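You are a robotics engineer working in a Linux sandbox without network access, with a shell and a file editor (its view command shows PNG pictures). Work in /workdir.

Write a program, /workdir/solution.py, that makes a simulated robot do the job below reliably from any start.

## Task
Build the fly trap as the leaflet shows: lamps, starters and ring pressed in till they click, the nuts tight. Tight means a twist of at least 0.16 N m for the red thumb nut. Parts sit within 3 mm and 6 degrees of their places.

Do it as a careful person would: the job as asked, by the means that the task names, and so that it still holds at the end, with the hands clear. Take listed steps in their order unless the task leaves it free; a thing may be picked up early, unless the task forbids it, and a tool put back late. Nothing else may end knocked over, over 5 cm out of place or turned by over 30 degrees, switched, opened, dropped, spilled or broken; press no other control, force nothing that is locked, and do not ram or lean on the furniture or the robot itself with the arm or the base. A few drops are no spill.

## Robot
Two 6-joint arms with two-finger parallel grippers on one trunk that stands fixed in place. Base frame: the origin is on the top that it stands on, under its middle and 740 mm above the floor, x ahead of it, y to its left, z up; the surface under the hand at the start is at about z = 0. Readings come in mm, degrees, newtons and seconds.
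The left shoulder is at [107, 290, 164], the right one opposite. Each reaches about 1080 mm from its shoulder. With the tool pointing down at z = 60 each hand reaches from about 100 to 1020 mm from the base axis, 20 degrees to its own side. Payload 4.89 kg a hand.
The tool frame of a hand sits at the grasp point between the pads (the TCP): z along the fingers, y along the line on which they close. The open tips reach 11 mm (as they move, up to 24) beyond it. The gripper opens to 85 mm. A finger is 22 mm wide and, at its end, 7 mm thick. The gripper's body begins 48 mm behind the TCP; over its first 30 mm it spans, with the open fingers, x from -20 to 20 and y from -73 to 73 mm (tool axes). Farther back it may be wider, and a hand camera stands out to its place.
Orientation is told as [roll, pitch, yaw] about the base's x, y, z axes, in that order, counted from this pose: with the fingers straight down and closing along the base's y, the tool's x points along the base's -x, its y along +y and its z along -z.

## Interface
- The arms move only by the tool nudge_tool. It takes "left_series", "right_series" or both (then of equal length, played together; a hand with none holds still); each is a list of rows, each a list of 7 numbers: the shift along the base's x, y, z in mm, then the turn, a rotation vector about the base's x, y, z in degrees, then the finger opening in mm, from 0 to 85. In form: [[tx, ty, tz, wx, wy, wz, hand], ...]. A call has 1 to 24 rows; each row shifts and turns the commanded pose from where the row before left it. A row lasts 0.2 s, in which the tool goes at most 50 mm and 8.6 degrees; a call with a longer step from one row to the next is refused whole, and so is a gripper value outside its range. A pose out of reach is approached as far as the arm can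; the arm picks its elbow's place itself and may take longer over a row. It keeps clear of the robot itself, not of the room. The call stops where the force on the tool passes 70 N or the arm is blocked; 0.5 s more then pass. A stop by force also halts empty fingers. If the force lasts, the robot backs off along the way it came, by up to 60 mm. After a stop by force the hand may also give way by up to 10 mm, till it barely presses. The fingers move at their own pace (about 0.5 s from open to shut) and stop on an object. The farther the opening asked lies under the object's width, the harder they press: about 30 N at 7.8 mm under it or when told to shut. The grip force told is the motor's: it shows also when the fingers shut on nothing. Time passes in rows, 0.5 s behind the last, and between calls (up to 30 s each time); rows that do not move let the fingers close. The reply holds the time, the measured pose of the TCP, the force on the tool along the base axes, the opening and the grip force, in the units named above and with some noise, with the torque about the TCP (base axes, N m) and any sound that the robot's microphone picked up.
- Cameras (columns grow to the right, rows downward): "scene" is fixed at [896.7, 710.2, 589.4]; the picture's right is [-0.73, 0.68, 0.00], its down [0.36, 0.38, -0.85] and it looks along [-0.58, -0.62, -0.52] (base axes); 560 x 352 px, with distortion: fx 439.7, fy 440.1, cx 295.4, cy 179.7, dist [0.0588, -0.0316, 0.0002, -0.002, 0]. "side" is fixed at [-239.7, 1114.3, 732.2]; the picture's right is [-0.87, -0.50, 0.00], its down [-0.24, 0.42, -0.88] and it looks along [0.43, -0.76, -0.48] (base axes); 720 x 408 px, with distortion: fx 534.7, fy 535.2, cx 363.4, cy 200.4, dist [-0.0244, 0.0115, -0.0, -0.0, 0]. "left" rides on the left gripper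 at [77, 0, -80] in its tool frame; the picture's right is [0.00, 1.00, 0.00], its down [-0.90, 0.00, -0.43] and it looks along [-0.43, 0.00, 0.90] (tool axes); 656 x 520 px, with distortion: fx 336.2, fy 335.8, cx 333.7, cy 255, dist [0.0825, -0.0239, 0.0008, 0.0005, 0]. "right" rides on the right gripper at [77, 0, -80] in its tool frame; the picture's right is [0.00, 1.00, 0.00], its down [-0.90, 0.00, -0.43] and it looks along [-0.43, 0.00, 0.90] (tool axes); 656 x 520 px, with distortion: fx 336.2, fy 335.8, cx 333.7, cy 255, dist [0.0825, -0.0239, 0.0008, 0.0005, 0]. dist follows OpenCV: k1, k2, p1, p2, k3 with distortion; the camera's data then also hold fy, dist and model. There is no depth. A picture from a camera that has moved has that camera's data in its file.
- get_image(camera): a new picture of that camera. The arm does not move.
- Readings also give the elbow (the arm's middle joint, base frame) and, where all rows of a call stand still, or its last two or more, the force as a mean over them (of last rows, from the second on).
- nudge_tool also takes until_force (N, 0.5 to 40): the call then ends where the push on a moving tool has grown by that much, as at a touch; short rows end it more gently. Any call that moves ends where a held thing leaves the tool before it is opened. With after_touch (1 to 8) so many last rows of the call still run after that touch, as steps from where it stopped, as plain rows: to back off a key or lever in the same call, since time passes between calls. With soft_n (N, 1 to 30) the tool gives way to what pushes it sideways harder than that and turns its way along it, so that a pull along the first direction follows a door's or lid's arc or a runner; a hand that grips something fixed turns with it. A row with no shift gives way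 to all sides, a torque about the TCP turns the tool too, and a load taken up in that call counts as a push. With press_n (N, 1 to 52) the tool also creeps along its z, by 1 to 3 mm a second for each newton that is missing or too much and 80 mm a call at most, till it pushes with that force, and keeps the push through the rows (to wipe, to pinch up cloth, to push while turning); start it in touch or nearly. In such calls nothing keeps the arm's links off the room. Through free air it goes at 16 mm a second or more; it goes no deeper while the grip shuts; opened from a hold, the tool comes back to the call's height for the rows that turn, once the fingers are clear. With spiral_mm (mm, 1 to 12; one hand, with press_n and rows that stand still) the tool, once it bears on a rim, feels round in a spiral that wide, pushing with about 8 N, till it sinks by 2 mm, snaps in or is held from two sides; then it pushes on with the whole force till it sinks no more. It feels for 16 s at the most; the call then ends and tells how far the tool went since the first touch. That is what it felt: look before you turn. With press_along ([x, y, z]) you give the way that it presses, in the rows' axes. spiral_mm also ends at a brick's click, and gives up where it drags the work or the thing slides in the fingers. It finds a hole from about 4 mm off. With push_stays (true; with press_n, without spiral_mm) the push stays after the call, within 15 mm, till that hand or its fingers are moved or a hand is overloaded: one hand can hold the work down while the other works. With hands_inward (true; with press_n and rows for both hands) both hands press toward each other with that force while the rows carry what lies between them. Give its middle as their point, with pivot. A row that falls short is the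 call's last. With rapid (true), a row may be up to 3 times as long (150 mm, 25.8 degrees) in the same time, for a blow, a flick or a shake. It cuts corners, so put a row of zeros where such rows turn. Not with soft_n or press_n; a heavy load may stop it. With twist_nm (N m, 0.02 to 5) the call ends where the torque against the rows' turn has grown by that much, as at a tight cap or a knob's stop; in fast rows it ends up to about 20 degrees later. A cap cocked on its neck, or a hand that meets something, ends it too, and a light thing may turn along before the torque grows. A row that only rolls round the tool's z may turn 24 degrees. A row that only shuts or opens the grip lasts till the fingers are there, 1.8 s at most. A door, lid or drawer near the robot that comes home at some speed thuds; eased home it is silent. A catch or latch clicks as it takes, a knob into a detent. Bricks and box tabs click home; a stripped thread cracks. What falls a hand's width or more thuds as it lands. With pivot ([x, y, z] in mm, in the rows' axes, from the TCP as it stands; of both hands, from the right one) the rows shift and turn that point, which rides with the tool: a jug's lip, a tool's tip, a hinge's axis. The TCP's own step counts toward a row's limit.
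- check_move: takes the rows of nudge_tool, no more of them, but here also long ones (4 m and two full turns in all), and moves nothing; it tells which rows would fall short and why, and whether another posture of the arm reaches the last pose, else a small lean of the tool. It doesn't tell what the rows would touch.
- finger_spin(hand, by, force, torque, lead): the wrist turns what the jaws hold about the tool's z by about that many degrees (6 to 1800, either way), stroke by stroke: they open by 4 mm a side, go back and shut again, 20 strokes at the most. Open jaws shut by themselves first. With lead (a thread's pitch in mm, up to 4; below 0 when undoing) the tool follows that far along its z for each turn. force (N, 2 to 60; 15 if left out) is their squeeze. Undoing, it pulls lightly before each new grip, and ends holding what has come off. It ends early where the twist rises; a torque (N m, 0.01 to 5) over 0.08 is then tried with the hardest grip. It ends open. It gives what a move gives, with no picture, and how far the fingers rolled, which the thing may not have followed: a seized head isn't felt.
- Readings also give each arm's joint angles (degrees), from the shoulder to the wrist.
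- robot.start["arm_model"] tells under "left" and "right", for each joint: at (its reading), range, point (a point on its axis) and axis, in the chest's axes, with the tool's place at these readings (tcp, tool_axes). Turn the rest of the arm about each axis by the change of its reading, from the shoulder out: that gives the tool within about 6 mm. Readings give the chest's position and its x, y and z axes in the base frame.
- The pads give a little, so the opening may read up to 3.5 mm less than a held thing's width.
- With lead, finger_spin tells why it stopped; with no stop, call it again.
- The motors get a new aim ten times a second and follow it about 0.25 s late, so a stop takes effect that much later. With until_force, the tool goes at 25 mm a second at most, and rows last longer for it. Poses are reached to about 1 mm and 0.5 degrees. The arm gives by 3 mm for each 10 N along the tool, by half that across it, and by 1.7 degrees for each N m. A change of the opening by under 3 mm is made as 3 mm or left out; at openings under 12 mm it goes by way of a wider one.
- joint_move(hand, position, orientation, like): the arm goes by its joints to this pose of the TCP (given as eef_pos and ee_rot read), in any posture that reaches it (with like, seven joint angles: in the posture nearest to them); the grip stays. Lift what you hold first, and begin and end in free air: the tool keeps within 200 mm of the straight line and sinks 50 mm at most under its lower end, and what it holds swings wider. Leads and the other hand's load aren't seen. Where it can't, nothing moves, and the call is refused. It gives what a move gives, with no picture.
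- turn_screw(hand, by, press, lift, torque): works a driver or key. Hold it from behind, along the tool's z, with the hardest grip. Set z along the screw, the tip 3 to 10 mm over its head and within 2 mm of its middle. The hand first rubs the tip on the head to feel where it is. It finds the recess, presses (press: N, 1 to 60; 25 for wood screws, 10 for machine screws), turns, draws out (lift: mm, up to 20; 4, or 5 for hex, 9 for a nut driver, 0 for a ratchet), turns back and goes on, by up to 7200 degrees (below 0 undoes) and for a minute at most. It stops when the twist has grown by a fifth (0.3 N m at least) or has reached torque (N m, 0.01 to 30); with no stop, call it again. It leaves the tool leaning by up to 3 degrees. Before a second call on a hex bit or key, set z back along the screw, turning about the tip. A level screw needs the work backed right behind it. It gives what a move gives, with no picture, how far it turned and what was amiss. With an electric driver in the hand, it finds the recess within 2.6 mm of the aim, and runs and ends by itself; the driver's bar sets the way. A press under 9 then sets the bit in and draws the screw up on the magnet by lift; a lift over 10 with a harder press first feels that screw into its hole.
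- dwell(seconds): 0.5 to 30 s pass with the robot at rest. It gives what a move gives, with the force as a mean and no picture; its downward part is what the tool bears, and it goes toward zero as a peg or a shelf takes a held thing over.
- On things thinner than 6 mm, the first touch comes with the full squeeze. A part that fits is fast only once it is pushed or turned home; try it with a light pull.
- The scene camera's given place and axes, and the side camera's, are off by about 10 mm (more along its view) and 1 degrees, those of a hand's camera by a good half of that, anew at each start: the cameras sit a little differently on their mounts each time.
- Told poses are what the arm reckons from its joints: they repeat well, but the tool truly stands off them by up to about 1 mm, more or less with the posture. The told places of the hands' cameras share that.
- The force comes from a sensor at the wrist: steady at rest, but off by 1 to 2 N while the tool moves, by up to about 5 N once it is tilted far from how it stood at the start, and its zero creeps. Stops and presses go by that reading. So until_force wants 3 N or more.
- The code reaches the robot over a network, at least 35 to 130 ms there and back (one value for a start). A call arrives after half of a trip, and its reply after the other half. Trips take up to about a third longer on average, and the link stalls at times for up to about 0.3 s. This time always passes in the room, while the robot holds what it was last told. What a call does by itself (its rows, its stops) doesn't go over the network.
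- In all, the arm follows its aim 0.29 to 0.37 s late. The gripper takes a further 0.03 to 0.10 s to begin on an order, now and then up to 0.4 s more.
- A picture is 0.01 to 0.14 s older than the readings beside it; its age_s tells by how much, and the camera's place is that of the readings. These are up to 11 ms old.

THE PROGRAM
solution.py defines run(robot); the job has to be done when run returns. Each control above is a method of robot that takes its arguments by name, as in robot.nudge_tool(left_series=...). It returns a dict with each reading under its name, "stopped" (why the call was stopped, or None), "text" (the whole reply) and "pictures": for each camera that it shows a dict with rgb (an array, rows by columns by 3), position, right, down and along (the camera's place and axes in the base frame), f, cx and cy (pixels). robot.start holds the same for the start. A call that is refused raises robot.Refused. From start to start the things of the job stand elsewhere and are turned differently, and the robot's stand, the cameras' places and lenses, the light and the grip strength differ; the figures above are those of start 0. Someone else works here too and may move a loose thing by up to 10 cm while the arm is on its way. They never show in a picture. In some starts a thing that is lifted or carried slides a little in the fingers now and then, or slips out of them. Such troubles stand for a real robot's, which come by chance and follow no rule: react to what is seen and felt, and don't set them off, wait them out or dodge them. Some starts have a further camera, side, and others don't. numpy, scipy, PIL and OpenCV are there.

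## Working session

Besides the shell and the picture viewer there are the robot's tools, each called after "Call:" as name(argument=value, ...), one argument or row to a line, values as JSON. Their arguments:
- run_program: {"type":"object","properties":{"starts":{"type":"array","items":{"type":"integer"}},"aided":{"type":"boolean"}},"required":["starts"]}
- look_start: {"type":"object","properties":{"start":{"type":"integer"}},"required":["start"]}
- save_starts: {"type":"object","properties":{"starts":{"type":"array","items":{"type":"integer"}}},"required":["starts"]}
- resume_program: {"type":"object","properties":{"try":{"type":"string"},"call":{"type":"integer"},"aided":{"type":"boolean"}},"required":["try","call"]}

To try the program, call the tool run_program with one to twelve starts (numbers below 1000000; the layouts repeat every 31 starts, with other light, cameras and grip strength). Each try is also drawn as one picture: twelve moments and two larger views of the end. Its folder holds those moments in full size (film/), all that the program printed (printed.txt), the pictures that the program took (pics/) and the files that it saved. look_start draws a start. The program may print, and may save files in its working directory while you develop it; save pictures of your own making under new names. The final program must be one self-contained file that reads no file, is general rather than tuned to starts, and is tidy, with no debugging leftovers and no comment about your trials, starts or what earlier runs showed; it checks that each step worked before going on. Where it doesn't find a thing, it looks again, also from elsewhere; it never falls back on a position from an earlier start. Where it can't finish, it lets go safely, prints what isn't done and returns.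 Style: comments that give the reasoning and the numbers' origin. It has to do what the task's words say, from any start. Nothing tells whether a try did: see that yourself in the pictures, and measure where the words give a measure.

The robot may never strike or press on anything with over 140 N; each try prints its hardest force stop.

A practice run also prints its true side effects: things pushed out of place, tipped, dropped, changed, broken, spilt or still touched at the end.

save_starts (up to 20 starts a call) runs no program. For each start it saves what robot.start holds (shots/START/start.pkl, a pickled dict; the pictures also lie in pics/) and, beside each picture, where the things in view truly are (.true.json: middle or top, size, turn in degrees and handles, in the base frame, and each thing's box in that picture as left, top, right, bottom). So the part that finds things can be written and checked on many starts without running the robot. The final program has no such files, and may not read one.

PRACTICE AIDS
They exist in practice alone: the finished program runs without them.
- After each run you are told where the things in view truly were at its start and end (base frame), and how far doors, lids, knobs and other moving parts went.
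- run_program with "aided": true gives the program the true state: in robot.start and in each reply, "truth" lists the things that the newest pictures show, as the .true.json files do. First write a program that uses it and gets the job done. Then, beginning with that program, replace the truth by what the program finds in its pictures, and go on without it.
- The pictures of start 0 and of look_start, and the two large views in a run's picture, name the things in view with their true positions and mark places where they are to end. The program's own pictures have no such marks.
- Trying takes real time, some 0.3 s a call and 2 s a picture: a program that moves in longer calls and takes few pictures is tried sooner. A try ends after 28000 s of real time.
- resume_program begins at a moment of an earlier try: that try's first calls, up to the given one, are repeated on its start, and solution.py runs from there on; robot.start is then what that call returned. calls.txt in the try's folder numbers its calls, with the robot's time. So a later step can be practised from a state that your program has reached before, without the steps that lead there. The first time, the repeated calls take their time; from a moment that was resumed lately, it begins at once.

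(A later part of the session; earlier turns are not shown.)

```bash
cd /workdir && cat src/e_arms.py src/f_paths.py
```

```text
# ----------------------------------------------------------------------------
# Moving one arm
# ----------------------------------------------------------------------------
FAST = 46.0             # mm a row, just under the 50 that a row may go
DEGREES_PER_MM = 0.175  # a row of 46 mm may turn by 8 degrees, just under the limit of 8.6
MOST_ROWS = 24


class Trouble(Exception):
    """A step did not go as meant. Whoever catches it looks again and tries anew."""


class NoWay(Trouble):
    """An arm can't get to where it should be; nothing was touched."""


class Gone(Trouble):
    """A thing is not where it was thought to be: it was moved, or it slipped out of the fingers."""

    def __init__(self, thing, why):
        super().__init__(f"the {thing.kind} {why}")
        self.thing = thing


class Lost(Exception):
    """Trying again won't help."""


def step_between(start, end):
    """Shift and rotation vector from one pose to another, as a row wants them."""
    return np.r_[end[:3, 3] - start[:3, 3], rotation_between(start, end)]


def stepped(pose, step):
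    return frame(pose[:3, 3] + step[:3], turn(*step[3:])[:3, :3] @ pose[:3, :3])


def effort(start, end):
    """Length of a move in mm, where a turn counts as the shift that takes as long."""
    step = step_between(start, end)
    return max(norm(step[:3]), norm(step[3:]) / DEGREES_PER_MM)


def straight(start, end, spacing):
    step = step_between(start, end)
    return [stepped(start, part * step) for part in np.linspace(0, 1, 2 + int(effort(start, end) / spacing))]


def resampled(poses, pace):
    """Poses at most `pace` apart along a path. Long rows start and end gently, or the lagging arm cuts corners."""
    ends = np.r_[0, np.cumsum([effort(a, b) + 1e-6 for a, b in zip(poses, poses[1:])])]
    for count in itertools.count(math.ceil(ends[-1] / pace)):
        rank = np.minimum(np.arange(count), np.arange(count)[::-1])
        shares = np.minimum(1, (rank + 0.7) / 1.7) if pace > 10 else np.ones(count)
        if shares.sum() * pace >= ends[-1]:
            break
    places = np.interp(np.cumsum(shares) / shares.sum() * ends[-1], ends, np.arange(len(poses)))
    before = np.minimum(places.astype(int), len(poses) - 2)
    return [stepped(poses[k], (place - k) * step_between(poses[k], poses[k + 1])) for k, place in zip(before, places)]


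class Arm:
    """One arm with its gripper and camera. `tool` is its measured pose, and `aim` the pose that rows start from."""

    def __init__(self, robot, name, sign):
        self.robot, self.name, self.sign = robot, name, sign
        self.other = None
        self.camera_fix = np.zeros(6)       # how the camera truly sits on its mount
        self.held = self.hold = None        # the thing in the fingers, and how it was taken
        self.grip = None                    # its pose in the tool frame
        self.sounds = ""
        self.read(robot.start)
        self.aim, self.asked = self.tool, self.opening

    def read(self, reply):
        def told(what):
            return np.array(reply[f"{self.name}_{what}"], float)

        self.tool = frame(told("eef_pos"), Rotation.from_euler("xyz", told("ee_rot"), degrees=True).as_matrix()) @ DOWN
        self.opening = float(np.clip(told("opening"), 0, 85))
        self.force = told("mean force" if f"{self.name}_mean force" in reply else "ft_force")
        self.torque = told("wrist_torque")
        self.posture = Posture(self.sign, np.delete(told("joint angles"), 2))    # the third reading is a dummy
        if self.held:
            self.held.pose = self.tool @ self.grip

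    def call(self, control, **arguments):
        try:
            reply = getattr(self.robot, control)(**arguments)
        except self.robot.Refused as refusal:
            raise Trouble(f"{control} was refused: {refusal}") from refusal
        self.read(reply)
        self.other.read(reply)
        self.sounds += reply["text"]
        return reply

    def nudge(self, steps, **options):
        """Plays these steps; returns why the call was stopped, or None."""
        rows = [[float(value) for value in (*step, self.asked)] for step in steps]
        stopped = self.call("nudge_tool", **{f"{self.name}_series": rows}, **options)["stopped"]
        for step in steps:
            self.aim = stepped(self.aim, step)
        # The joints stick, and scatter the tool by half a millimetre about its aim. Making up for all of that
        # in the next move would double the scatter, so only a part of it is believed.
        lost = stopped or effort(self.aim, self.tool) > 5
        self.aim = stepped(self.aim, (1.0 if lost else 0.3) * step_between(self.aim, self.tool))
        if self.held and (self.opening < 0.3 * self.hold.width or "left the tool" in (stopped or "")):
            thing, self.held = self.held, None
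            raise Gone(thing, "slipped out of the fingers")
        return stopped

    def follow(self, legs, pace=FAST, **options):
        """Runs along paths of poses, with a short rest between them; returns why it was stopped, or None."""
        steps = []
        for leg in legs:
            poses = [leg[0]] + resampled(leg, pace)
            steps += [np.zeros(6)] * bool(steps) + [step_between(a, b) for a, b in zip(poses, poses[1:])]
        for part in np.array_split(steps, math.ceil(len(steps) / MOST_ROWS)):
            stopped = self.nudge(part, **options)
            if stopped:
                return stopped
        return None

    def glide(self, goal, pace=20.0):
        """Goes straight through free air."""
        stopped = self.follow([[self.aim, goal]], pace)
        if stopped or effort(self.tool, goal) > 10:
            raise Trouble(f"the {self.name} arm did not arrive ({stopped or 'out of reach'})")

    def objection(self, poses):
        """Why the robot would fall short on its way through these poses, or "" if it wouldn't."""
        poses = [self.aim] + poses
        rows = [[float(value) for value in (*step_between(a, b), self.asked)] for a, b in zip(poses, poses[1:])]
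        try:
            text = self.robot.check_move(**{f"{self.name}_series": rows})["text"]
        except self.robot.Refused as refusal:
            return str(refusal)
        return text if "fall short" in text else ""

    def feel(self, goal, force, pace):
        """Goes straight until the push has grown by `force`; tells whether it did."""
        return bool(self.follow([[self.aim, goal]], pace, until_force=force))

    def open_to(self, opening):
        self.asked = float(np.clip(opening, 0, 85))
        self.nudge([np.zeros(6)])

    def body(self, opening=None):
        """The hand and what it holds, in the tool frame."""
        opening = self.opening if opening is None else opening
        boxes = finger_boxes(opening) + hand_boxes(opening)
        return boxes + self.held.shape.boxes.at(self.grip) if self.held else boxes

    def travelling_body(self):
        """Empty fingers go to the opening asked within a move's first rows."""
        return self.body(None if self.held else self.asked)

    def look(self):
        self.nudge(np.zeros((2, 6)))    # after a move the arm creeps on for most of a second
        picture = self.robot.get_image(camera=self.name)["pictures"][self.name]
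        # The camera's told axes are steadier than the tool's angles, which come rounded to 0.1 degree.
        axes = Rotation.from_matrix(np.column_stack([picture[key] for key in ("right", "down", "along")]))
        tool = frame(self.tool[:3, 3], axes.as_matrix() @ MOUNT[:3, :3].T)
        shot = Shot(picture, tool @ MOUNT @ displaced(self.camera_fix), tool, self.opening)
        shot.arm = self
        # What the robot itself hides; the camera's own box is the hand's last.
        shot.robot = (self.posture.boxes()[:5] + self.other.posture.boxes()
                      + (finger_boxes(self.opening) + hand_boxes(self.opening)[:-1]).at(tool)
                      + (finger_boxes(self.other.opening) + hand_boxes(self.other.opening)).at(self.other.tool))
        return shot

    def tool_for_eye(self, eye):
        return eye @ inv(MOUNT @ displaced(self.camera_fix))
# ----------------------------------------------------------------------------
# Finding a way. The robot keeps clear of itself but not of the room, so every path is checked here first.
# ----------------------------------------------------------------------------
TRAVEL_GAP = 14.0   # mm kept in fast moves, which lag and cut corners by several mm
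LINK_GAP = 8.0      # mm more for the arms' links, whose outlines are only roughly known
SELF_GAP = 12.0     # mm more between the robot's own parts, as check_move wants it
JOINT_WEIGHTS = np.array([1, 1, 0.8, 0.5, 0.5, 0.4])    # about as the lengths that the joints move


class Space:
    """What an arm must keep clear of: these boxes, and the other arm in a given posture."""

    def __init__(self, boxes, other_posture, other_body=None):
        self.fixed = boxes
        # Without a body, the other arm is taken to give way, and only its column counts.
        self.balls = other_posture.balls(0, 1)
        if other_body is not None:
            self.balls = np.vstack([self.balls, other_posture.balls(1) + [0, 0, 0, SELF_GAP]])
        self.hand = Boxes() if other_body is None else other_body.at(other_posture.tool)

    def gap(self, posture, body, enough=40.0):
        """The least gap of an arm whose hand and load are `body`, looked for up to `enough`."""
        if posture is None:
            return -math.inf
        hand, links = body.at(posture.tool), posture.balls(1)
        rough = min(self.fixed.gap_to_balls(links), self.hand.gap_to_balls(links) - SELF_GAP,
                    ball_gap(links, self.balls), hand.gap_to_balls(self.balls),
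                    hand.gap_to_balls(posture.balls(0, 6)), ball_gap(posture.balls(5), posture.balls(0, 3)))
        return min(rough - LINK_GAP, hand.gap(self.fixed + self.hand, enough))

    def least_gap(self, sign, poses, body, enough=40.0, give_up=0.0):
        """The least gap along a path of tool poses; a jump in the joints counts as no way at all."""
        least, last = enough, None
        for pose in poses:
            posture = Posture.reaching(sign, pose)
            if posture is None or (last is not None and abs(posture.joints - last.joints).max() > 30):
                return -math.inf
            least, last = min(least, self.gap(posture, body, enough)), posture
            if least < give_up:
                break
        return least


def swing(start, end):
    """Joint angles on the straight line between two sets of them, so close that no link moves over 35 mm."""
    return np.linspace(start, end, 2 + int((abs(end - start) * JOINT_WEIGHTS).max() / 2.5))


def swung(sign, start, end):
    return [Posture(sign, joints).tool for joints in swing(start, end)]


def raised(posture, height):
    """The posture with the tool lifted straight up to this height, or as near to it as the arm reaches."""
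    for lift in np.arange(height - posture.tool[2, 3], 10, -40):
        higher = Posture.reaching(posture.sign, shift(z=lift) @ posture.tool)
        if higher:
            return higher
    return posture


def explore(is_free, starts, ends):
    """Joint angles that lead from one of the starts to one of the ends, or None. Two trees grow toward angles
    picked at random and toward each other (RRT-Connect); then the corners that can be cut are dropped."""
    def grow(tree, toward, most):
        chain = min(tree, key=lambda chain: norm((chain[-1] - toward) * JOINT_WEIGHTS))
        steps = list(itertools.takewhile(is_free, swing(chain[-1], toward)[1:most]))
        tree += [chain + steps[-1:]] * bool(steps)
        return chain + steps[-1:]

    trees, chance = ([[joints] for joints in starts], [[joints] for joints in ends]), np.random.default_rng(0)
    for attempt in range(160):
        middle = starts[-1] + chance.random() * (ends[-1] - starts[-1])
        aim = middle + chance.normal(0, 0.6 + attempt / 160, 6) * [35, 25, 25, 25, 15, 40]
        one = grow(trees[attempt % 2], np.clip(aim, JOINT_LOW + 1, JOINT_HIGH - 1), 14)
        two = grow(trees[1 - attempt % 2], one[-1], 100)
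        if np.allclose(one[-1], two[-1]):
            rest = (one + two[-2::-1])[::-1 if attempt % 2 else 1]
            corners = [rest.pop(0)]
            while rest:
                far = next(k for k in range(len(rest) - 1, -1, -1) if not k or all(map(is_free, swing(corners[-1], rest[k]))))
                corners, rest = corners + [rest[far]], rest[far + 1:]
            return corners
    return None


def find_way(space, start, end, body):
    """Legs of tool poses from one posture to another, or None. It tries the direct way, then ways over the
    top of everything, then detours."""
    def leg(a, b, poses):
        # Near its ends a way may be as tight as those ends are.
        need = min(TRAVEL_GAP, tightest if a is start or b is end else TRAVEL_GAP)
        return poses if space.least_gap(start.sign, poses, body, need + 1, need) >= need else None

    def upright_leg(a, b):
        return [] if a is b else leg(a, b, straight(a.tool, b.tool, 20))

    def across(a, b):
        return leg(a, b, straight(a.tool, b.tool, 25)) or leg(a, b, swung(a.sign, a.joints, b.joints))

    def is_free(joints):
        posture = Posture.reaching(start.sign, Posture(start.sign, joints).tool)
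        return posture and abs(posture.joints - joints).max() < 1 and space.gap(posture, body, 15) >= TRAVEL_GAP

    gaps = space.gap(start, body), space.gap(end, body)
    if gaps[0] < -6 or gaps[1] <= 0:
        return None
    tightest = max(1.0, min(gaps) - 1.5)
    if tightest >= TRAVEL_GAP - 1.5 or effort(start.tool, end.tool) < 60:
        direct = across(start, end)
        if direct:
            return [direct]
    ups, downs = [start], [end]
    for height in (100, 170, 240, 310, 390, 480):
        up, down = raised(start, height), raised(end, height)
        rise, sink = upright_leg(start, up), upright_leg(down, end)
        ups += [up] * bool(rise)
        downs += [down] * bool(sink)
        middle = height > 200 and rise is not None and sink is not None and across(up, down)
        if middle:
            return [poses for poses in (rise, middle, sink) if poses]
    corners = explore(is_free, [up.joints for up in ups], [down.joints for down in downs])
    if not corners:
        return None
    middle = [swung(start.sign, a, b) for a, b in zip(corners, corners[1:])]
    legs = [straight(start.tool, middle[0][0], 20), *middle, straight(middle[-1][-1], end.tool, 20)]
    return [poses for poses in legs if effort(poses[0], poses[-1]) > 1]


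def parking_places(arm):
    """Postures with the hand high and hanging down, those that point outward and ahead first.
    The last shape is slim enough to stand beside the wall."""
    roll = np.clip(arm.posture.joints[5], -100, 100)
    return [Posture(arm.sign, [pan, shoulder, elbow, shoulder + elbow, 90, roll])
            for pan in (-10, 15, -35, -60, 45, -80, 75, -100, -125, -150, 105, 135)
            for shoulder, elbow in ((-20, 95), (-35, 115), (5, 70), (-20, 52))]


class Workshop:
    """Both arms and all that is known to stand on the table."""

    def __init__(self, robot):
        self.left, self.right = Arm(robot, "left", 1), Arm(robot, "right", -1)
        self.left.other, self.right.other = self.right, self.left
        self.arms = [self.left, self.right]
        self.things, self.base = [], None
        # Until they are seen, the wall is taken to be as near as the right arm's foot allows,
        # and all room up to the height of the trap and of the leaflet counts as taken.
        self.wall = -505.0
        tiles = Boxes.spanning(*[(x, 800, y, y + 200, 0, z) for x, z in ((245, 130), (290, 180), (560, 270))
                                 for y in range(-800, 800, 200)])
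        shoulders = np.vstack([arm.posture.balls(0, 2) for arm in self.arms])    # where these are, nothing stands
        self.unseen = tiles[[k for k in range(len(tiles)) if tiles[[k]].gap_to_balls(shoulders) > 20]]
        self.objection = ""

    def table(self):
        return TABLE_NEAR, TABLE_FAR, self.wall, self.wall + TABLE_WIDTH

    def standing(self, but=()):
        return [thing for thing in self.things if thing not in (self.left.held, self.right.held, *but)]

    def load_of(self, support):
        return [thing for thing in self.standing() if thing.support is support]

    def moved(self, support, change):
        """Notes that a thing has moved, with all that stands on it."""
        for thing in [support] + self.load_of(support):
            thing.pose = thing.rested = change @ thing.pose

    def boxes(self, but=(), top=0.0):
        room = Boxes.spanning((-900, 1200, -900, 900, -60, top), (-900, 1500, -1200, self.wall, 0, 1500))
        return sum((thing.boxes() for thing in self.standing(but)), room + MAST + self.unseen)

    def blinds(self, but=()):
        return sum((thing.boxes() for thing in self.things if thing not in but), Boxes())

    def space(self, arm, but=(), other_gives_way=False, top=0.0):
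        return Space(self.boxes(but, top), arm.other.posture, None if other_gives_way else arm.other.body())

    def way(self, arm, goal, other_posture):
        """Legs to a posture while the other arm stands like that, or None."""
        return find_way(Space(self.boxes(), other_posture, arm.other.body()), arm.posture, goal, arm.travelling_body())

    def go(self, arm, goal, then=()):
        """Travels with the other arm where it is; tells whether there was a way. The robot has the last word
        on its own body, also for the tool poses that come next."""
        legs = [[arm.aim, goal.tool]] if effort(arm.tool, goal.tool) < 3 else self.way(arm, goal, arm.other.posture)
        if not legs:
            return False
        poses = [pose for leg in legs for pose in leg[1:]]
        self.objection = arm.objection(poses[::-math.ceil(len(poses) / (MOST_ROWS - len(then)))][::-1] + list(then))
        if self.objection:
            return False
        legs[0][0] = arm.aim
        stopped = arm.follow(legs)
        if stopped or effort(arm.tool, goal.tool) > 15:
            raise Trouble(f"the {arm.name} arm did not arrive ({stopped or 'out of reach'})")
        return True

    def parkings(self, arm, postures, body):
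        """Where the other arm can wait while this one takes these postures."""
        other, boxes = arm.other, self.boxes()
        spaces = [Space(boxes, posture, body) for posture in postures]
        for place in parking_places(other):
            if all(space.gap(place, other.body()) > 18 for space in spaces):
                yield place

    def travel(self, arm, tool, then=()):
        """Brings the tool to a pose. The other arm gives way if need be, also for the poses that come next."""
        postures = [Posture.reaching(arm.sign, pose) for pose in (tool, *then)]
        if not all(postures):
            raise NoWay(f"out of the {arm.name} arm's reach")
        apart, body = Space(Boxes(), arm.other.posture, arm.other.body()), arm.travelling_body()
        self.objection = ""
        if all(apart.gap(posture, body) > 4 for posture in postures) and self.go(arm, postures[0], then):
            return
        for parked in (False, True):    # the arm may itself bar the other's way out
            if "robot's body" in self.objection or (parked and not self.park(arm)):
                break
            for place in itertools.islice(self.parkings(arm, postures, body), 6):
                if self.way(arm, postures[0], place) and self.go(arm.other, place):
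                    if self.go(arm, postures[0], then):
                        return
                    if "robot's body" in self.objection:
                        break
        raise NoWay(f"no way for the {arm.name} arm")

    def park(self, arm):
        free = (place for place in parking_places(arm) if self.space(arm).gap(place, arm.body()) > 18)
        return any(self.go(arm, place) for place in itertools.islice(free, 8))
```

```bash
cd /workdir && cat src/g_finding.py src/h_survey.py
```

```text
# ----------------------------------------------------------------------------
# Finding things: colour on a map of the table gives a guess, the edges give the pose
# ----------------------------------------------------------------------------
# Hue range (degrees) and saturation range of each material, once the table has been balanced to grey.
COLOURS = {"red": (-12, 10, 0.35, 1), "orange": (13, 26, 0.55, 1), "wood": (26, 38, 0.3, 0.8),
           "green": (120, 165, 0.25, 1), "blue": (218, 250, 0.14, 1), "cream": (5, 55, 0.06, 0.2)}
STANDING = np.eye(4)


def lying(tilt, at, height):
    """A part on its side, tipped by `tilt`, with the point `at` mm up its axis this high over the origin."""
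    return shift(z=height) @ turn(y=tilt) @ shift(z=-at)


# Colour, the pieces of the shape that have it, and the ways in which the thing rests on the table.
LOOKS = {
    "base": ("cream", [17], [STANDING]), "roof": ("cream", [0], [STANDING]), "easel": ("cream", [0], [STANDING]),
    **{kind: ("wood", [0], [STANDING]) for kind in ("panel rack", "post rack", "panel board", "post board", "block")},
    "tray": ("orange", [0, 1], [STANDING]), "nut": ("red", [0], [STANDING, lying(90, 7.5, 11.6)]),
    "lamp": ("blue", [2, 3], [lying(93, 64, 7.6)]), "starter": ("green", [0], [lying(90, 18, 10.5), STANDING]),
    "ring": ("dark", [0, 1, 2], [lying(101.5, 33, 5.8)]),
}


def covered(shot, boxes):
    """Mask of the picture's pixels that these boxes cover."""
    mask = np.zeros((shot.height, shot.width), np.uint8)
    lattice = np.array(list(itertools.product(np.linspace(-1, 1, 4), repeat=3)))
    seen = boxes.at(inv(shot.eye))
    for middle, half, axes in zip(seen.middles, seen.halves, seen.axes):
        points = (lattice * half) @ axes.T + middle
        points = points[points[:, 2] > 8]
        if len(points) > 2:
            cv2.fillConvexPoly(mask, cv2.convexHull(np.rint(shot.pixels(points)).astype(np.int32)), 1)
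    return mask > 0


def colour_votes(shot, colour):
    """For each pixel: 1 where it has this colour, -1 on the bare table, 0 on anything else."""
    hue, saturation, value = cv2.split(cv2.cvtColor(cv2.GaussianBlur(shot.rgb, (0, 0), 0.7), cv2.COLOR_RGB2HSV))
    if colour == "dark":
        has = (value < 0.55) & (saturation < 0.3)
    else:
        first, last, least, most = COLOURS[colour]
        has = ((hue - first) % 360 < last - first) & (saturation > least) & (saturation <= most)
        has &= value > (0.85 if colour == "cream" else 0.2)
    return np.where(has, 1, np.where((saturation < 0.1) & (value > 0.6), -1, 0)).astype(np.float32)


def vote_map(shots, colour, blinds, xs, ys, level):
    """The shots' votes on a grid at this height. Steep views weigh most, as tall things smear in flat ones."""
    grid = np.stack([*np.meshgrid(xs, ys, indexing="ij"), np.full((len(xs), len(ys)), level)], -1)
    votes, weights = np.zeros((2, len(xs), len(ys)), np.float32)
    for shot in shots:
        seen = apply(inv(shot.eye), grid)
        pixels = shot.pixels(seen).astype(np.float32)
        free = (~covered(shot, shot.robot + blinds)).astype(np.float32)
        layers = cv2.remap(np.dstack([colour_votes(shot, colour) * free, free]), pixels, None, cv2.INTER_LINEAR)
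        weight = (seen[..., 2] > 20) * ((shot.eye[2, 3] - level) / norm(seen, axis=-1)) ** 6
        votes += layers[..., 0] * weight
        weights += layers[..., 1] * weight
    return votes / np.maximum(weights, 1e-4)


def stencil(pieces, pose, cell, radius):
    """The pieces seen from above: their inside sums to 1, and a rim around them to -0.5."""
    size = math.ceil(radius / cell) + 4
    inside = np.zeros((2 * size + 1, 2 * size + 1), np.uint8)
    for piece in pieces:
        points = piece.line if isinstance(piece, Tube) else piece.points
        spots = np.rint((apply(pose, points)[:, 1::-1] / cell + size) * 16).astype(np.int32)
        if isinstance(piece, Tube):
            cv2.polylines(inside, [spots], True, 1, max(1, round(1.6 * piece.radius / cell)), shift=4)
        else:
            cv2.fillConvexPoly(inside, cv2.convexHull(spots), 1, shift=4)
    rim = cv2.dilate(inside, np.ones((7, 7), np.uint8)) - inside
    return (inside / inside.sum() - 0.5 * rim / rim.sum()).astype(np.float32)


def guesses(kind, shots, blinds, area):
    """Poses at which the colour's outline fits the kind, best first, with the grid's cell and angle step."""
    colour, which, rests = LOOKS[kind]
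    pieces = [SHAPES[kind].pieces[k] for k in which]
    found = []
    for rest in rests:
        points = apply(rest, np.vstack([p.line if isinstance(p, Tube) else p.points for p in pieces]))
        radius = norm(points[:, :2], axis=1).max() + 4
        cell = float(np.clip(radius / 24, 1.5, 5))
        step = 360 / (4 * math.ceil(min(radius / cell, 30) / 2.5))
        xs, ys = np.arange(area[0], area[1], cell), np.arange(area[2], area[3], cell)
        votes = vote_map(shots, colour, blinds, xs, ys, 0.25 * points[:, 2].min() + 0.75 * points[:, 2].max())
        angles = np.arange(0, 360, step)
        stencils = [stencil(pieces, turn(z=angle) @ rest, cell, radius) for angle in angles]
        size = len(stencils[0]) // 2
        # Only the patches that have some of the colour are worth matching.
        patches = cv2.dilate((cv2.blur(np.maximum(votes, 0), (4, 4)) > 0.4).astype(np.uint8), np.ones((size, size)))
        padded = np.pad(votes, size)
        for j0, i0, wide, high, _ in cv2.connectedComponentsWithStats(patches)[2][1:]:
            patch = padded[i0:i0 + high + 2 * size, j0:j0 + wide + 2 * size]
            scores = np.array([cv2.matchTemplate(patch, s, cv2.TM_CCORR) for s in stencils])
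            peaks = scores == maximum_filter(scores, (int(70 / step) | 1, size | 1, size | 1), mode="wrap")
            found += [(scores[k, i, j], shift(xs[i0 + i], ys[j0 + j]) @ turn(z=angles[k]) @ rest, cell, step)
                      for k, i, j in np.argwhere(peaks & (scores > 0.55))]
    return sorted(found, key=lambda guess: -guess[0])


def moved_about(pivot, values):
    return frame(pivot) @ displaced(values) @ frame(-pivot)


def fit_resting(thing, shots, blinds, reach=0.0, angle=0.0, sigma=None):
    """Fits a thing that lies or stands where it is thought to, within `reach` mm and `angle` degrees, as the first
    shot sees it. The others may differ by 1 mm, as the two arms do. It moves the thing there and returns the fit."""
    def job(k, shot):
        def place(values):
            slack = values[3 + 3 * k:6 + 3 * k] if k else np.zeros(3)
            return seen @ moved_about(middle + slack, values) @ frame(slack) @ pose

        seen = inv(shot.eye)
        return shot, thing.shape, place, (shot.robot + blinds).at(seen)

    pose, middle = thing.pose, thing.middle()
    sweep = {k: (span, span / steps) for k, span, steps in ((0, reach, 8), (1, reach, 8), (5, angle, 5)) if span}
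    sigma = sigma or (10 + reach, 10 + reach, 0.4, 0.15, 0.15, 10 + angle)
    fit = Fit([job(k, shot) for k, shot in enumerate(shots)], [*sigma] + [0.8] * (3 * len(shots) - 3), sweep)
    thing.pose = moved_about(middle, fit.values) @ pose
    return fit


def best_views(thing, shots, blinds, count):
    """The shots that show most of the thing, and largest."""
    def worth(shot):
        points = thing.boxes().grown(-2).corners()
        points = points[points[:, 2] >= np.median(points[:, 2])]
        free = shot.inside(shot.project(points), 3) & ~(shot.robot + blinds).hide(shot.eye[:3, 3], points).any(0)
        return free.mean() ** 2 / norm(shot.eye[:3, 3] - thing.middle())

    worths = [worth(shot) for shot in shots]
    return [shots[k] for k in np.argsort(worths)[::-1][:count] if worths[k] > 0.3 * max(worths)]


def find(kind, count, shots, known, area, sigma=None):
    """Up to `count` things of this kind in the area that aren't among the known ones."""
    blinds = sum((thing.boxes() for thing in known), Boxes())
    tried = []
    for score, pose, cell, step in guesses(kind, shots, blinds, area)[:6 + 8 * count]:
        thing = Thing(kind, pose)
        views = best_views(thing, shots, blinds, 4 if kind in RACKS else 2)
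        if views:
            fit = fit_resting(thing, views, blinds, 3 * cell, step, sigma)
            if fit.count >= 15 and fit.share > 0.55:
                tried.append((fit.share + 0.3 * score, thing))
    found = []
    for _, thing in sorted(tried, key=lambda entry: -entry[0]):
        if len(found) < count and thing.boxes().gap(sum((other.boxes() for other in found), blinds)) > -4:
            found.append(thing)
    return found
# ----------------------------------------------------------------------------
# The survey of the table, and the cameras' calibration on the base
# ----------------------------------------------------------------------------
# Large things come first: once they are known, they can't be mistaken for the small ones.
KIT = {"roof": 1, "easel": 1, "panel rack": 1, "post rack": 1, "tray": 1, "lamp": 2, "starter": 2, "nut": 4,
       "block": 1, "ring": 1}
UNCALIBRATED = (20, 20, 15, 1.5, 1.5, 15)    # a mount is off by up to 15 mm and 1 degree


def eye_on(target, azimuth, tilt, distance):
    """A camera pose that looks at the target, toward this heading and `tilt` degrees off straight down."""
    return frame(target) @ turn(z=azimuth) @ turn(y=-tilt) @ DOWN @ turn(z=90) @ shift(z=-distance)


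def view(shop, arm, eye):
    """A shot from this camera pose, or None where the arm can't get there."""
    tool = arm.tool_for_eye(eye)
    if shop.space(arm, other_gives_way=True).gap(Posture.reaching(arm.sign, tool), arm.body(85)) < TRAVEL_GAP:
        return None
    if not arm.held:
        arm.asked = 85.0    # open fingers leave the middle of the picture free
    try:
        shop.travel(arm, tool)
    except NoWay:
        return None
    return arm.look()


def measure_table(shop, shot):
    """The table's left edge stands out against the dark floor; the wall runs along its right edge."""
    ys = np.arange(380, 950, 2.0)
    floor = vote_map([shot], "dark", Boxes(), np.arange(60, 460, 8.0), ys, 0).mean(0)
    edge = np.cumsum(floor).argmin()
    if floor[edge:edge + 30].mean() > 0.3:
        shop.wall = min(shop.wall, ys[edge] - TABLE_WIDTH + 12)
        return True
    return False


def calibrate(shop, arm):
    """Finds how the camera sits on its mount. Seen from all round, the base's many edges only stay in one place
    if the mount is right; the hand's own finger pads tie the camera to the tool."""
    base, deck = shop.base, apply(shop.base.pose, (0, 0, DECK))
    shots, sightings = [], []
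    for aside, azimuth, tilt, distance in (((0, 0), 0, 0, 290), ((40, 0), 0, 38, 290), ((0, 0), -75, 20, 290),
                                           ((0, 90), -20, 10, 330), ((0, -90), 20, 20, 330), ((0, 0), 90, 22, 290)):
        target = deck + [aside[0], arm.sign * aside[1], 0]
        shot = view(shop, arm, eye_on(target, arm.sign * azimuth, tilt, distance))
        if shot is None:
            continue
        seen = inv(shot.eye) @ base.pose
        pivot = apply(seen, (0, 0, DECK))
        fit = Fit([(shot, base.shape, lambda v: moved_about(pivot, v) @ seen, shot.robot.at(inv(shot.eye)))],
                  (20, 20, 20, 2, 2, 2), {0: (24, 1.2), 1: (24, 1.2), 2: (20, 4)})
        if fit.share > 0.75:
            shots.append(shot)
            sightings.append(moved_about(pivot, fit.values) @ seen)
    if len(shots) < 4:
        raise Trouble(f"the {arm.name} camera did not see the base often enough to be calibrated")

    def placed(values):
        return moved_about(deck, (*values[6:9], 0, 0, values[9])) @ level

    def seen_in(shot):
        return lambda values: inv(shot.tool @ MOUNT @ displaced(values[:6])) @ placed(values)

    def misfit(values):
        corners = rectangle(60, 100, DECK)
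        return np.ravel([apply(seen_in(s)(values), corners) - apply(seen, corners) for s, seen in zip(shots, sightings)])

    level = shift(*base.pose[:2, 3]) @ turn(z=heading(base.pose[:3, 0]))
    jobs = [(shot, base.shape, seen_in(shot), shot.robot.at(inv(shot.eye))) for shot in shots]
    jobs += [(shot, pads_shape(shot.opening), lambda v: inv(MOUNT @ displaced(v[:6])), Boxes()) for shot in shots[:2]]
    fit = Fit(jobs, (15, 15, 15, 2, 2, 2, 30, 30, 1.0, 5), start=least_squares(misfit, np.zeros(10)).x)
    if min(fit.shares[:len(shots)]) < 0.7:
        raise Trouble(f"the {arm.name} camera's views of the base disagree")
    arm.camera_fix, base.pose = fit.values[:6], placed(fit.values)
    return shots


def lookouts(shop):
    """Camera poses that between them show the whole table, the most telling first.
    The later ones peer in between the arms' feet, and behind the racks and the base."""
    middle = shop.wall + TABLE_WIDTH / 2
    for arm, x, y, azimuth, tilt in (
            (shop.left, 480, middle + 290, 0, 0), (shop.right, 330, middle - 300, 0, 0),
            (shop.left, 200, 250, -60, 0), (shop.right, 200, -250, 60, 0), (shop.left, 620, middle + 100, 0, 20),
            (shop.right, 130, 250, 90, 25), (shop.left, 130, -250, -90, 25), (shop.left, 480, middle + 500, 0, 0),
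            (shop.left, 380, middle - 450, -70, 25), (shop.right, 420, middle - 420, -30, 15),
            (shop.left, 330, middle + 200, -90, 0), (shop.right, 330, middle, 90, 0)):
        yield arm, eye_on((x, y, 0), azimuth, tilt, 500)


def first_look(shop):
    """Measures the table, finds the base and calibrates both cameras; returns all the shots taken."""
    for arm in shop.arms:
        arm.glide(shift(z=max(5.0, 380 - arm.tool[2, 3])) @ arm.tool, FAST)
    shots = []
    for y in (420, 560, 300):
        shots.append(view(shop, shop.left, eye_on((300, y, 0), 0, 0, 540)))
        if shots[-1] and measure_table(shop, shots[-1]):
            break
    middle = shop.wall + TABLE_WIDTH / 2
    for x, y in ((340, 40), (340, 220), (480, 40), (340, -150)):
        shots.append(view(shop, shop.left, eye_on((x, middle + y, 0), 0, 0, 520)))
        found = shots[-1] and find("base", 1, shots[-1:], [], shop.table(), UNCALIBRATED)
        if found:
            shop.base = found[0]
            break
    else:
        raise Trouble("the base is nowhere to be seen")
    shop.things.append(shop.base)
    shots = [shot for shot in shots if shot] + calibrate(shop, shop.left) + calibrate(shop, shop.right)
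    for shot in shots:
        shot.eye = shot.tool @ MOUNT @ displaced(shot.arm.camera_fix)
    return shots


def survey(shop):
    """Finds everything on the table, taking further views for as long as something is missing."""
    shop.things = []
    shots = first_look(shop)
    missing = dict(KIT)
    for count, (arm, eye) in enumerate(lookouts(shop)):
        shot = view(shop, arm, eye)
        shots += [shot] * bool(shot)
        if count == 0 or not shot:
            continue
        for kind in KIT:
            if missing[kind]:
                found = find(kind, missing[kind], shots, shop.things, shop.table())
                missing[kind] -= len(found)
                for thing in found:
                    (first, _), *load = RACKS.get(kind, [(kind, STANDING)])
                    board = Thing(first, thing.pose)
                    shop.things += [board] + [Thing(part, thing.pose @ pose, board) for part, pose in load]
        if not any(missing.values()):
            break
    if any(missing[kind] for kind in ("easel", *RACKS)):
        raise Trouble("the racks and the leaflet were not all found, so the arms can't be moved safely")
    shop.unseen = Boxes()


def close_look(shop, points, azimuths, tilts, distances, but=(), arms=None):
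    """A shot that shows these points, from the first free one of the viewpoints, or None."""
    points = np.array(points, float)
    target, blinds = points.mean(0), shop.blinds(but).grown(-0.5)
    arms = arms or sorted((arm for arm in shop.arms if not arm.held), key=lambda arm: -arm.sign * target[1])
    ranks = itertools.product(*(enumerate(choices) for choices in (azimuths, tilts, distances)))
    for (_, azimuth), (_, tilt), (_, distance) in sorted(ranks, key=lambda trio: sum(rank for rank, _ in trio)):
        eye = eye_on(target, azimuth, tilt, distance)
        if blinds.hide(eye[:3, 3], points).any(0).mean() < 0.2:
            for arm in arms:
                shot = view(shop, arm, eye)
                if shot and shot.robot.hide(shot.eye[:3, 3], points).any(0).mean() < 0.2:
                    return shot
    return None
```

```bash
cd /workdir && cat src/i_holds.py src/j_picking.py
```

```text
# ----------------------------------------------------------------------------
# Ways to hold the parts
# ----------------------------------------------------------------------------
class Hold:
    """The pads pinch `width` mm at the point `at` of a part, closing along `across` and coming from `coming`.
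    The fingertips go `depth` mm past that point. `pose` is the tool's pose in the part's frame."""

    def __init__(self, at, coming, across, width, depth, play=7.0, cost=0.0):
        self.at, self.width, self.depth, self.cost = np.array(at, float), width, depth, cost
        self.for_fitting = False    # whether the part can be put in its place like this
        self.opening = min(85.0, max(13.0, width + 2 * play))    # under 12 mm the fingers swing wide first
        ahead, across = -unit(np.array(coming, float)), unit(np.array(across, float))
        axes = np.column_stack([np.cross(across, ahead), across, ahead])
        self.pose = frame(self.at, axes) @ shift(z=depth - tip_reach(width))


def holds_around(at, upward, across, width, depth, leans, cost=0.0, plays=(7.0, 3.0), room=None):
    """Holds from `upward`, leaning about the closing line by each angle, with the camera on either side.
    Where the table lies `room` mm under the pinch, the tips stay 2 mm above it."""
    holds = []
    for lean, side, play in itertools.product(leans, (1, -1), plays):
        coming = apply(turn(*(lean * np.array(across, float))), upward)
        # A leaning finger dips its corner, 8 mm off its middle, lower than its tip.
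        reach = depth if room is None else min(depth, (room - 2 - 8 * abs(math.sin(math.radians(lean))))
                                               / math.cos(math.radians(lean)))
        holds.append(Hold(at, coming, side * np.array(across), width, reach, play,
                          cost + abs(lean) / 12 + (play < plays[0]) * 2.5))
    return holds


LEANS = (0, -12, 12, -25, 25, -38, 38)
NUT_PINCH = (0, 0, 9)


def holds_from_above(kind):
    """Holds on a part that stands as it will in the trap."""
    if kind == "tray":
        holds = holds_around((-54.5, 0, 11), Z, Y, 14, 8, (-10, 0, -22, -35), room=11)
    elif kind == "roof":
        holds = holds_around((0, 0, 15), Z, X, 44, 8, LEANS[:5], room=11)
    elif kind == "card":
        holds = holds_around((0, 0, 93), Z, X, 3, 13, LEANS[:3], plays=(6.0,))
    elif kind.endswith("grille"):
        holds = holds_around((0, 0, 99), Z, X, 4, 13, LEANS[:3], plays=(6.0,))
    elif kind == "post":
        holds = [hold for across in (X, Y) for hold in holds_around((0, 0, 97), Z, across, 20, 15, LEANS[:3])]
    elif kind == "lamp":
        holds = holds_around((0, 0, 78), Z, X, 12, 18, (0,))
    elif kind == "ring":
        holds = holds_around((0, 0, 34), Z, X, 6.6, 13, (0,))
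    elif kind == "starter":
        holds = holds_around((0, 0, 27), Z, X, 21, 10, (0,))
    elif kind == "block":
        holds = [hold for across in (X, Y) for hold in holds_around((0, 0, 12), Z, across, 39, 8, LEANS, room=12)]
    else:
        holds = [hold for angle in range(0, 180, 30)
                 for hold in holds_around(NUT_PINCH, Z, apply(turn(z=angle), X), 23.5, 4, LEANS, room=9)]
    for hold in holds:
        hold.for_fitting = True
    return holds


# Where the first hand takes a part that lies on its side, leaving its top end free: (height on the axis, width).
LOW_PINCHES = {"lamp": [(18.5, 36), (43, 26.8)], "starter": [(3, 21)], "ring": [(-1, 10), (-3.5, 10), (-6, 10)],
               "post": [(40, 20)], "nut": [(7.5, 23.5)]}
# Further places, good enough to carry it to a better spot.
OTHER_PINCHES = {"lamp": [(60, 26.8)], "starter": [(18, 21), (32, 21)], "ring": [(33, 34.4)], "post": [(70, 20)]}


def is_upright(thing):
    return thing.pose[2, 2] > 0.95


def holds_from_the_side(thing, pinches):
    """Holds on a part that lies on its side, from whichever side is up."""
    upward = thing.pose[2, :3] * [1, 1, 0]
    if thing.kind in ("lamp", "ring"):
        upward = X * np.sign(upward[0])
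    across = unit(np.cross(Z, upward))
    holds = [hold for rank, (height, width) in enumerate(pinches)
             for hold in holds_around((0, 0, height), thing.pose[2, :3], across, width, 9, LEANS, cost=rank,
                                      room=apply(thing.pose, (0, 0, height))[2])]
    # The pads must not land on a wider piece beside the pinch: the lamp's housing or the ring's collar.
    return [hold for hold in holds if thing.kind not in ("lamp", "ring")
            or finger_boxes(hold.width + 1).grown([2, 0, 0]).at(hold.pose).gap(thing.shape.boxes) > 0]


def holds_for_passing(thing):
    return holds_from_the_side(thing, LOW_PINCHES[thing.kind])


def holds_for_carrying(thing):
    if not is_upright(thing):
        holds = holds_from_the_side(thing, OTHER_PINCHES.get(thing.kind, []) + LOW_PINCHES[thing.kind])
        if thing.kind == "starter":    # by its two ends
            holds += holds_around((0, 0, 18), thing.pose[2, :3], Z, 36, 9, LEANS, cost=1, room=10.5)
        return holds
    holds = holds_from_above(thing.kind)
    if thing.kind == "tray":    # by one of its 3 mm walls
        for x, y, across in ((38.5, 0, X), (0, 43.5, Y), (0, -43.5, Y)):
            holds += holds_around((x, y, 12), Z, across, 3, 8, LEANS, cost=1, plays=(7.0,), room=9)
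    return holds


def turned_alike(kind):
    """The turns about its own axis that leave a part the same."""
    step = {"tray": 360, "post": 90, "nut": 30, "starter": 30}.get(kind, 180)
    return [turn(z=angle) for angle in range(0, 360, step)]
# ----------------------------------------------------------------------------
# Picking up, and passing from hand to hand
# ----------------------------------------------------------------------------
STAND_OFF = 60.0    # mm back from a grasp, where the hand takes its last look


def empty_hand(opening):
    return finger_boxes(opening) + hand_boxes(opening)


def backed(tool, distance):
    return tool @ shift(z=-distance)


def plan_pick(shop, thing, holds, suits):
    """Each (arm, hold) that is free to take the thing and `suits` what follows, the cheapest first."""
    options = []
    for arm in shop.arms:
        # The holds themselves keep the tips off the table, so it is lowered out of the reckoning here.
        space = shop.space(arm, [thing], other_gives_way=True, top=-5.0)
        foot = arm.other.posture.balls(0, 1)
        for hold in holds:
            tool = thing.pose @ hold.pose
            posture = Posture.reaching(arm.sign, tool)
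            gap = space.gap(posture, empty_hand(hold.opening), 6)
            if gap > 1.0:
                stretch = abs(posture.joints[2] - 100) / 25 + max(0, abs(posture.joints[5]) - 110) / 20
                # The robot may refuse to bring a hand within 35 mm of the other arm's foot.
                crowding = max(0, 35 - empty_hand(hold.opening).at(tool).gap_to_balls(foot)) / 8
                repeats = sum(user is arm and effort(used.pose, hold.pose) < 40 for user, used in thing.tried)
                options.append((hold.cost + stretch + crowding + 1.5 * repeats + (6 - gap), len(options), arm, hold, space))
    for _, _, arm, hold, space in sorted(options):
        tool, hand = thing.pose @ hold.pose, empty_hand(hold.opening)
        way = straight(tool, backed(tool, STAND_OFF), 12) + straight(tool, shift(z=30) @ tool, 15)
        postures = [Posture.reaching(arm.sign, pose) for pose in way]
        if (all(space.gap(posture, hand, 2) > 1.0 for posture in postures)
                and any(shop.parkings(arm, postures[::2], hand)) and suits(arm, hold)):
            yield arm, hold


def look_again(shop, thing, shot, least_share=0.5):
    """Corrects a resting thing's pose from a close shot; tells whether it is still about there."""
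    before = thing.pose
    fit = fit_resting(thing, [shot], shop.blinds([thing]), 5, 6)
    if fit.count >= 12 and fit.share > least_share:
        return True
    thing.pose = before
    return False


def grasp(arm, thing, hold):
    """From the stand-off pose: goes in, shuts the fingers, and checks that they stopped on the part."""
    tool = thing.pose @ hold.pose
    arm.glide(backed(tool, 28))
    touched = arm.feel(tool, 6, 4)
    if effort(arm.tool, tool) > (3 if touched else 8):
        arm.glide(backed(tool, STAND_OFF))
        raise Trouble(f"the fingers were stopped on their way to the {thing.kind}")
    arm.open_to(0)
    # The pads give, so the opening reads up to 3.5 mm under the width.
    if not max(0.4, hold.width - 4.5) < arm.opening < hold.width + 2:
        arm.open_to(hold.opening)
        arm.glide(backed(tool, STAND_OFF))
        raise Trouble(f"the fingers did not close on the {thing.kind}")
    arm.held, arm.grip, arm.hold = thing, squared(inv(arm.tool) @ thing.pose, hold), hold


def approach(shop, thing, holds, suits):
    """Brings a hand to the stand-off pose of a hold; returns that arm and hold."""
    for arm, hold in itertools.islice(plan_pick(shop, thing, holds, suits), 14):
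        tool = thing.pose @ hold.pose
        arm.asked = hold.opening
        try:
            shop.travel(arm, backed(tool, STAND_OFF), then=[tool])
            return arm, hold
        except NoWay:
            continue
    raise NoWay(f"no hand can get at the {thing.kind}")


def pick(shop, thing, holds_for, suits):
    """Takes the thing up and returns the arm that has it."""
    for _ in range(4):
        arm, hold = approach(shop, thing, holds_for(thing), suits)
        tool, axes = thing.pose @ hold.pose, thing.pose[:3, :3]
        if not look_again(shop, thing, arm.look()):
            raise Gone(thing, "is not where it was")
        if thing.kind in ("nut", "starter") and is_upright(thing):    # round, so the fit's turn means nothing
            thing.pose = frame(thing.pose[:3, 3], axes)
        if effort(tool, thing.pose @ hold.pose) < 25:
            thing.rested = thing.pose
            thing.tried.append((arm, hold))
            grasp(arm, thing, hold)
            arm.glide(shift(z=30) @ arm.tool, 6)
            return arm
    raise Trouble(f"the {thing.kind} does not stay put")


def plan_handover(shop, giver, thing, grip, width):
    """(giver's tool, taker's hold) for a meeting in mid-air with both hands leaning in like a V, or None."""
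    taker, boxes = giver.other, shop.boxes([thing])
    giving = empty_hand(width + 14)
    best, best_gap = None, 2.5
    for hold in holds_from_above(thing.kind)[::2]:
        if thing.kind == "starter":    # round, so the taker's fingers can always cross the giver's
            hold.pose = turn(z=heading(inv(grip)[:3, 1]) + 90) @ hold.pose
        relative = grip @ hold.pose
        taking = empty_hand(hold.opening)
        apart = taking.at(relative).gap(giving, 12)
        if apart <= best_gap:
            continue
        # The V's frame: z halves the angle between the hands, y points from the right one to the left.
        up = -unit(Z + relative[:3, 2])
        side = giver.sign * unit(relative[:3, 2] - Z)
        vee = frame(apply(grip, hold.at), np.column_stack([np.cross(side, up), side, up]))
        for (x, z), yaw, roll, pitch in itertools.product(((300, 270), (400, 300), (230, 250)), (0, 25, -25),
                                                          (0, 15, -15), (0, 25, -25)):
            tool = shift(x, 0, z) @ turn(z=yaw) @ turn(x=roll) @ turn(y=pitch) @ inv(vee)
            given = Posture.reaching(giver.sign, tool)
            way = straight(tool @ relative, backed(tool @ relative, STAND_OFF), 30)
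            taken = Posture.reaching(taker.sign, way[0])
            if not (given and taken and Posture.reaching(giver.sign, backed(tool, STAND_OFF))):
                continue
            if (Space(boxes, taken).gap(given, giving) > 15
                    and Space(boxes, given, Boxes()).least_gap(taker.sign, way, taking) > 15
                    and giving.at(tool).gap_to_balls(taken.balls()) > 15):
                best, best_gap = (tool, hold), apart
                break
    return best


def squared(grip, hold):
    """The grip without what the pads don't allow: the part can only slide and turn along their faces."""
    meant = inv(hold.pose)
    pinch = apply(meant, hold.at)
    slide = (apply(grip, hold.at) - pinch) * [1, 0, 1]
    return frame(slide) @ moved_about(pinch, [0, 0, 0, *(rotation_between(meant, grip) * Y)]) @ meant


def fit_held(arm, shots, blinds, reach, angle, turned=0.0):
    """Fits the part in the fingers, which may have slid by `reach` mm, and turned by `angle` about `turned`."""
    grip = squared(arm.grip, arm.hold)
    pinch = apply(grip, arm.hold.at)
    grip = moved_about(pinch, (0, 0, 0, 0, turned, 0)) @ grip
    jobs = [(shot, arm.held.shape, lambda v, seen=inv(shot.eye) @ arm.tool: seen @ moved_about(pinch, v) @ grip,
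             (shot.robot.grown(1.0) + blinds).at(inv(shot.eye))) for shot in shots]
    fit = Fit(jobs, (reach / 2, 0.2, reach / 2, 0.05, angle / 3, 0.15),
              {0: (reach, reach / 8), 2: (reach, reach / 8), 4: (angle, angle / 6)})
    fit.grip = moved_about(pinch, fit.values) @ grip
    return fit


def measure_grip(shop, arm, shots):
    """Finds how the part sits in the fingers now. A slide that spoils the plans made so far is a trouble."""
    blinds = shop.blinds([arm.held])
    fit = fit_held(arm, shots, blinds, 4, 4)
    if fit.share < 0.85:
        wide = max((fit_held(arm, shots, blinds, 14, 7, turned) for turned in (0, -12, 12, -24, 24)),
                   key=lambda other: other.share)
        fit = wide if wide.share > fit.share + 0.1 else fit
    if fit.share < 0.45:
        raise Trouble(f"the {arm.held.kind} does not sit in the hand as it should")
    slid = effort(arm.grip @ frame(arm.hold.at), fit.grip @ frame(arm.hold.at))
    arm.grip, arm.held.pose = fit.grip, arm.tool @ fit.grip
    if slid > 30:
        raise Trouble(f"the {arm.held.kind} has turned in the fingers")


def hand_over(shop, giver):
    """The other hand takes the part by its top end; returns that arm."""
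    thing, taker = giver.held, giver.other
    plan = plan_handover(shop, giver, thing, giver.grip, giver.hold.width)
    if not plan:
        raise NoWay(f"the hands can't meet to pass the {thing.kind}")
    tool, hold = plan
    if taker.tool[2, 3] < 330:    # down there it would be shut in under the giver
        shop.park(taker)
    shop.travel(giver, tool)
    taker.asked = hold.opening
    if not shop.go(taker, Posture.reaching(taker.sign, backed(thing.pose @ hold.pose, 40))):
        raise NoWay(f"no way to the {thing.kind} in the other hand")
    shots = [giver.look(), taker.look()]
    measure_grip(shop, giver, shots)
    # The two arms disagree by a millimetre or two, so the taker goes by its own eye.
    seen = Thing(thing.kind, thing.pose)
    if fit_resting(seen, shots[1:], Boxes(), 3, 0, (2, 2, 2, 1, 1, 1)).share < 0.4:
        raise Trouble(f"the {thing.kind} can't be made out in the other hand")
    grasp(taker, seen, hold)
    giver.held, taker.held = None, thing
    giver.open_to(giver.hold.opening)
    giver.glide(backed(giver.tool, STAND_OFF), 12)
    return taker
```

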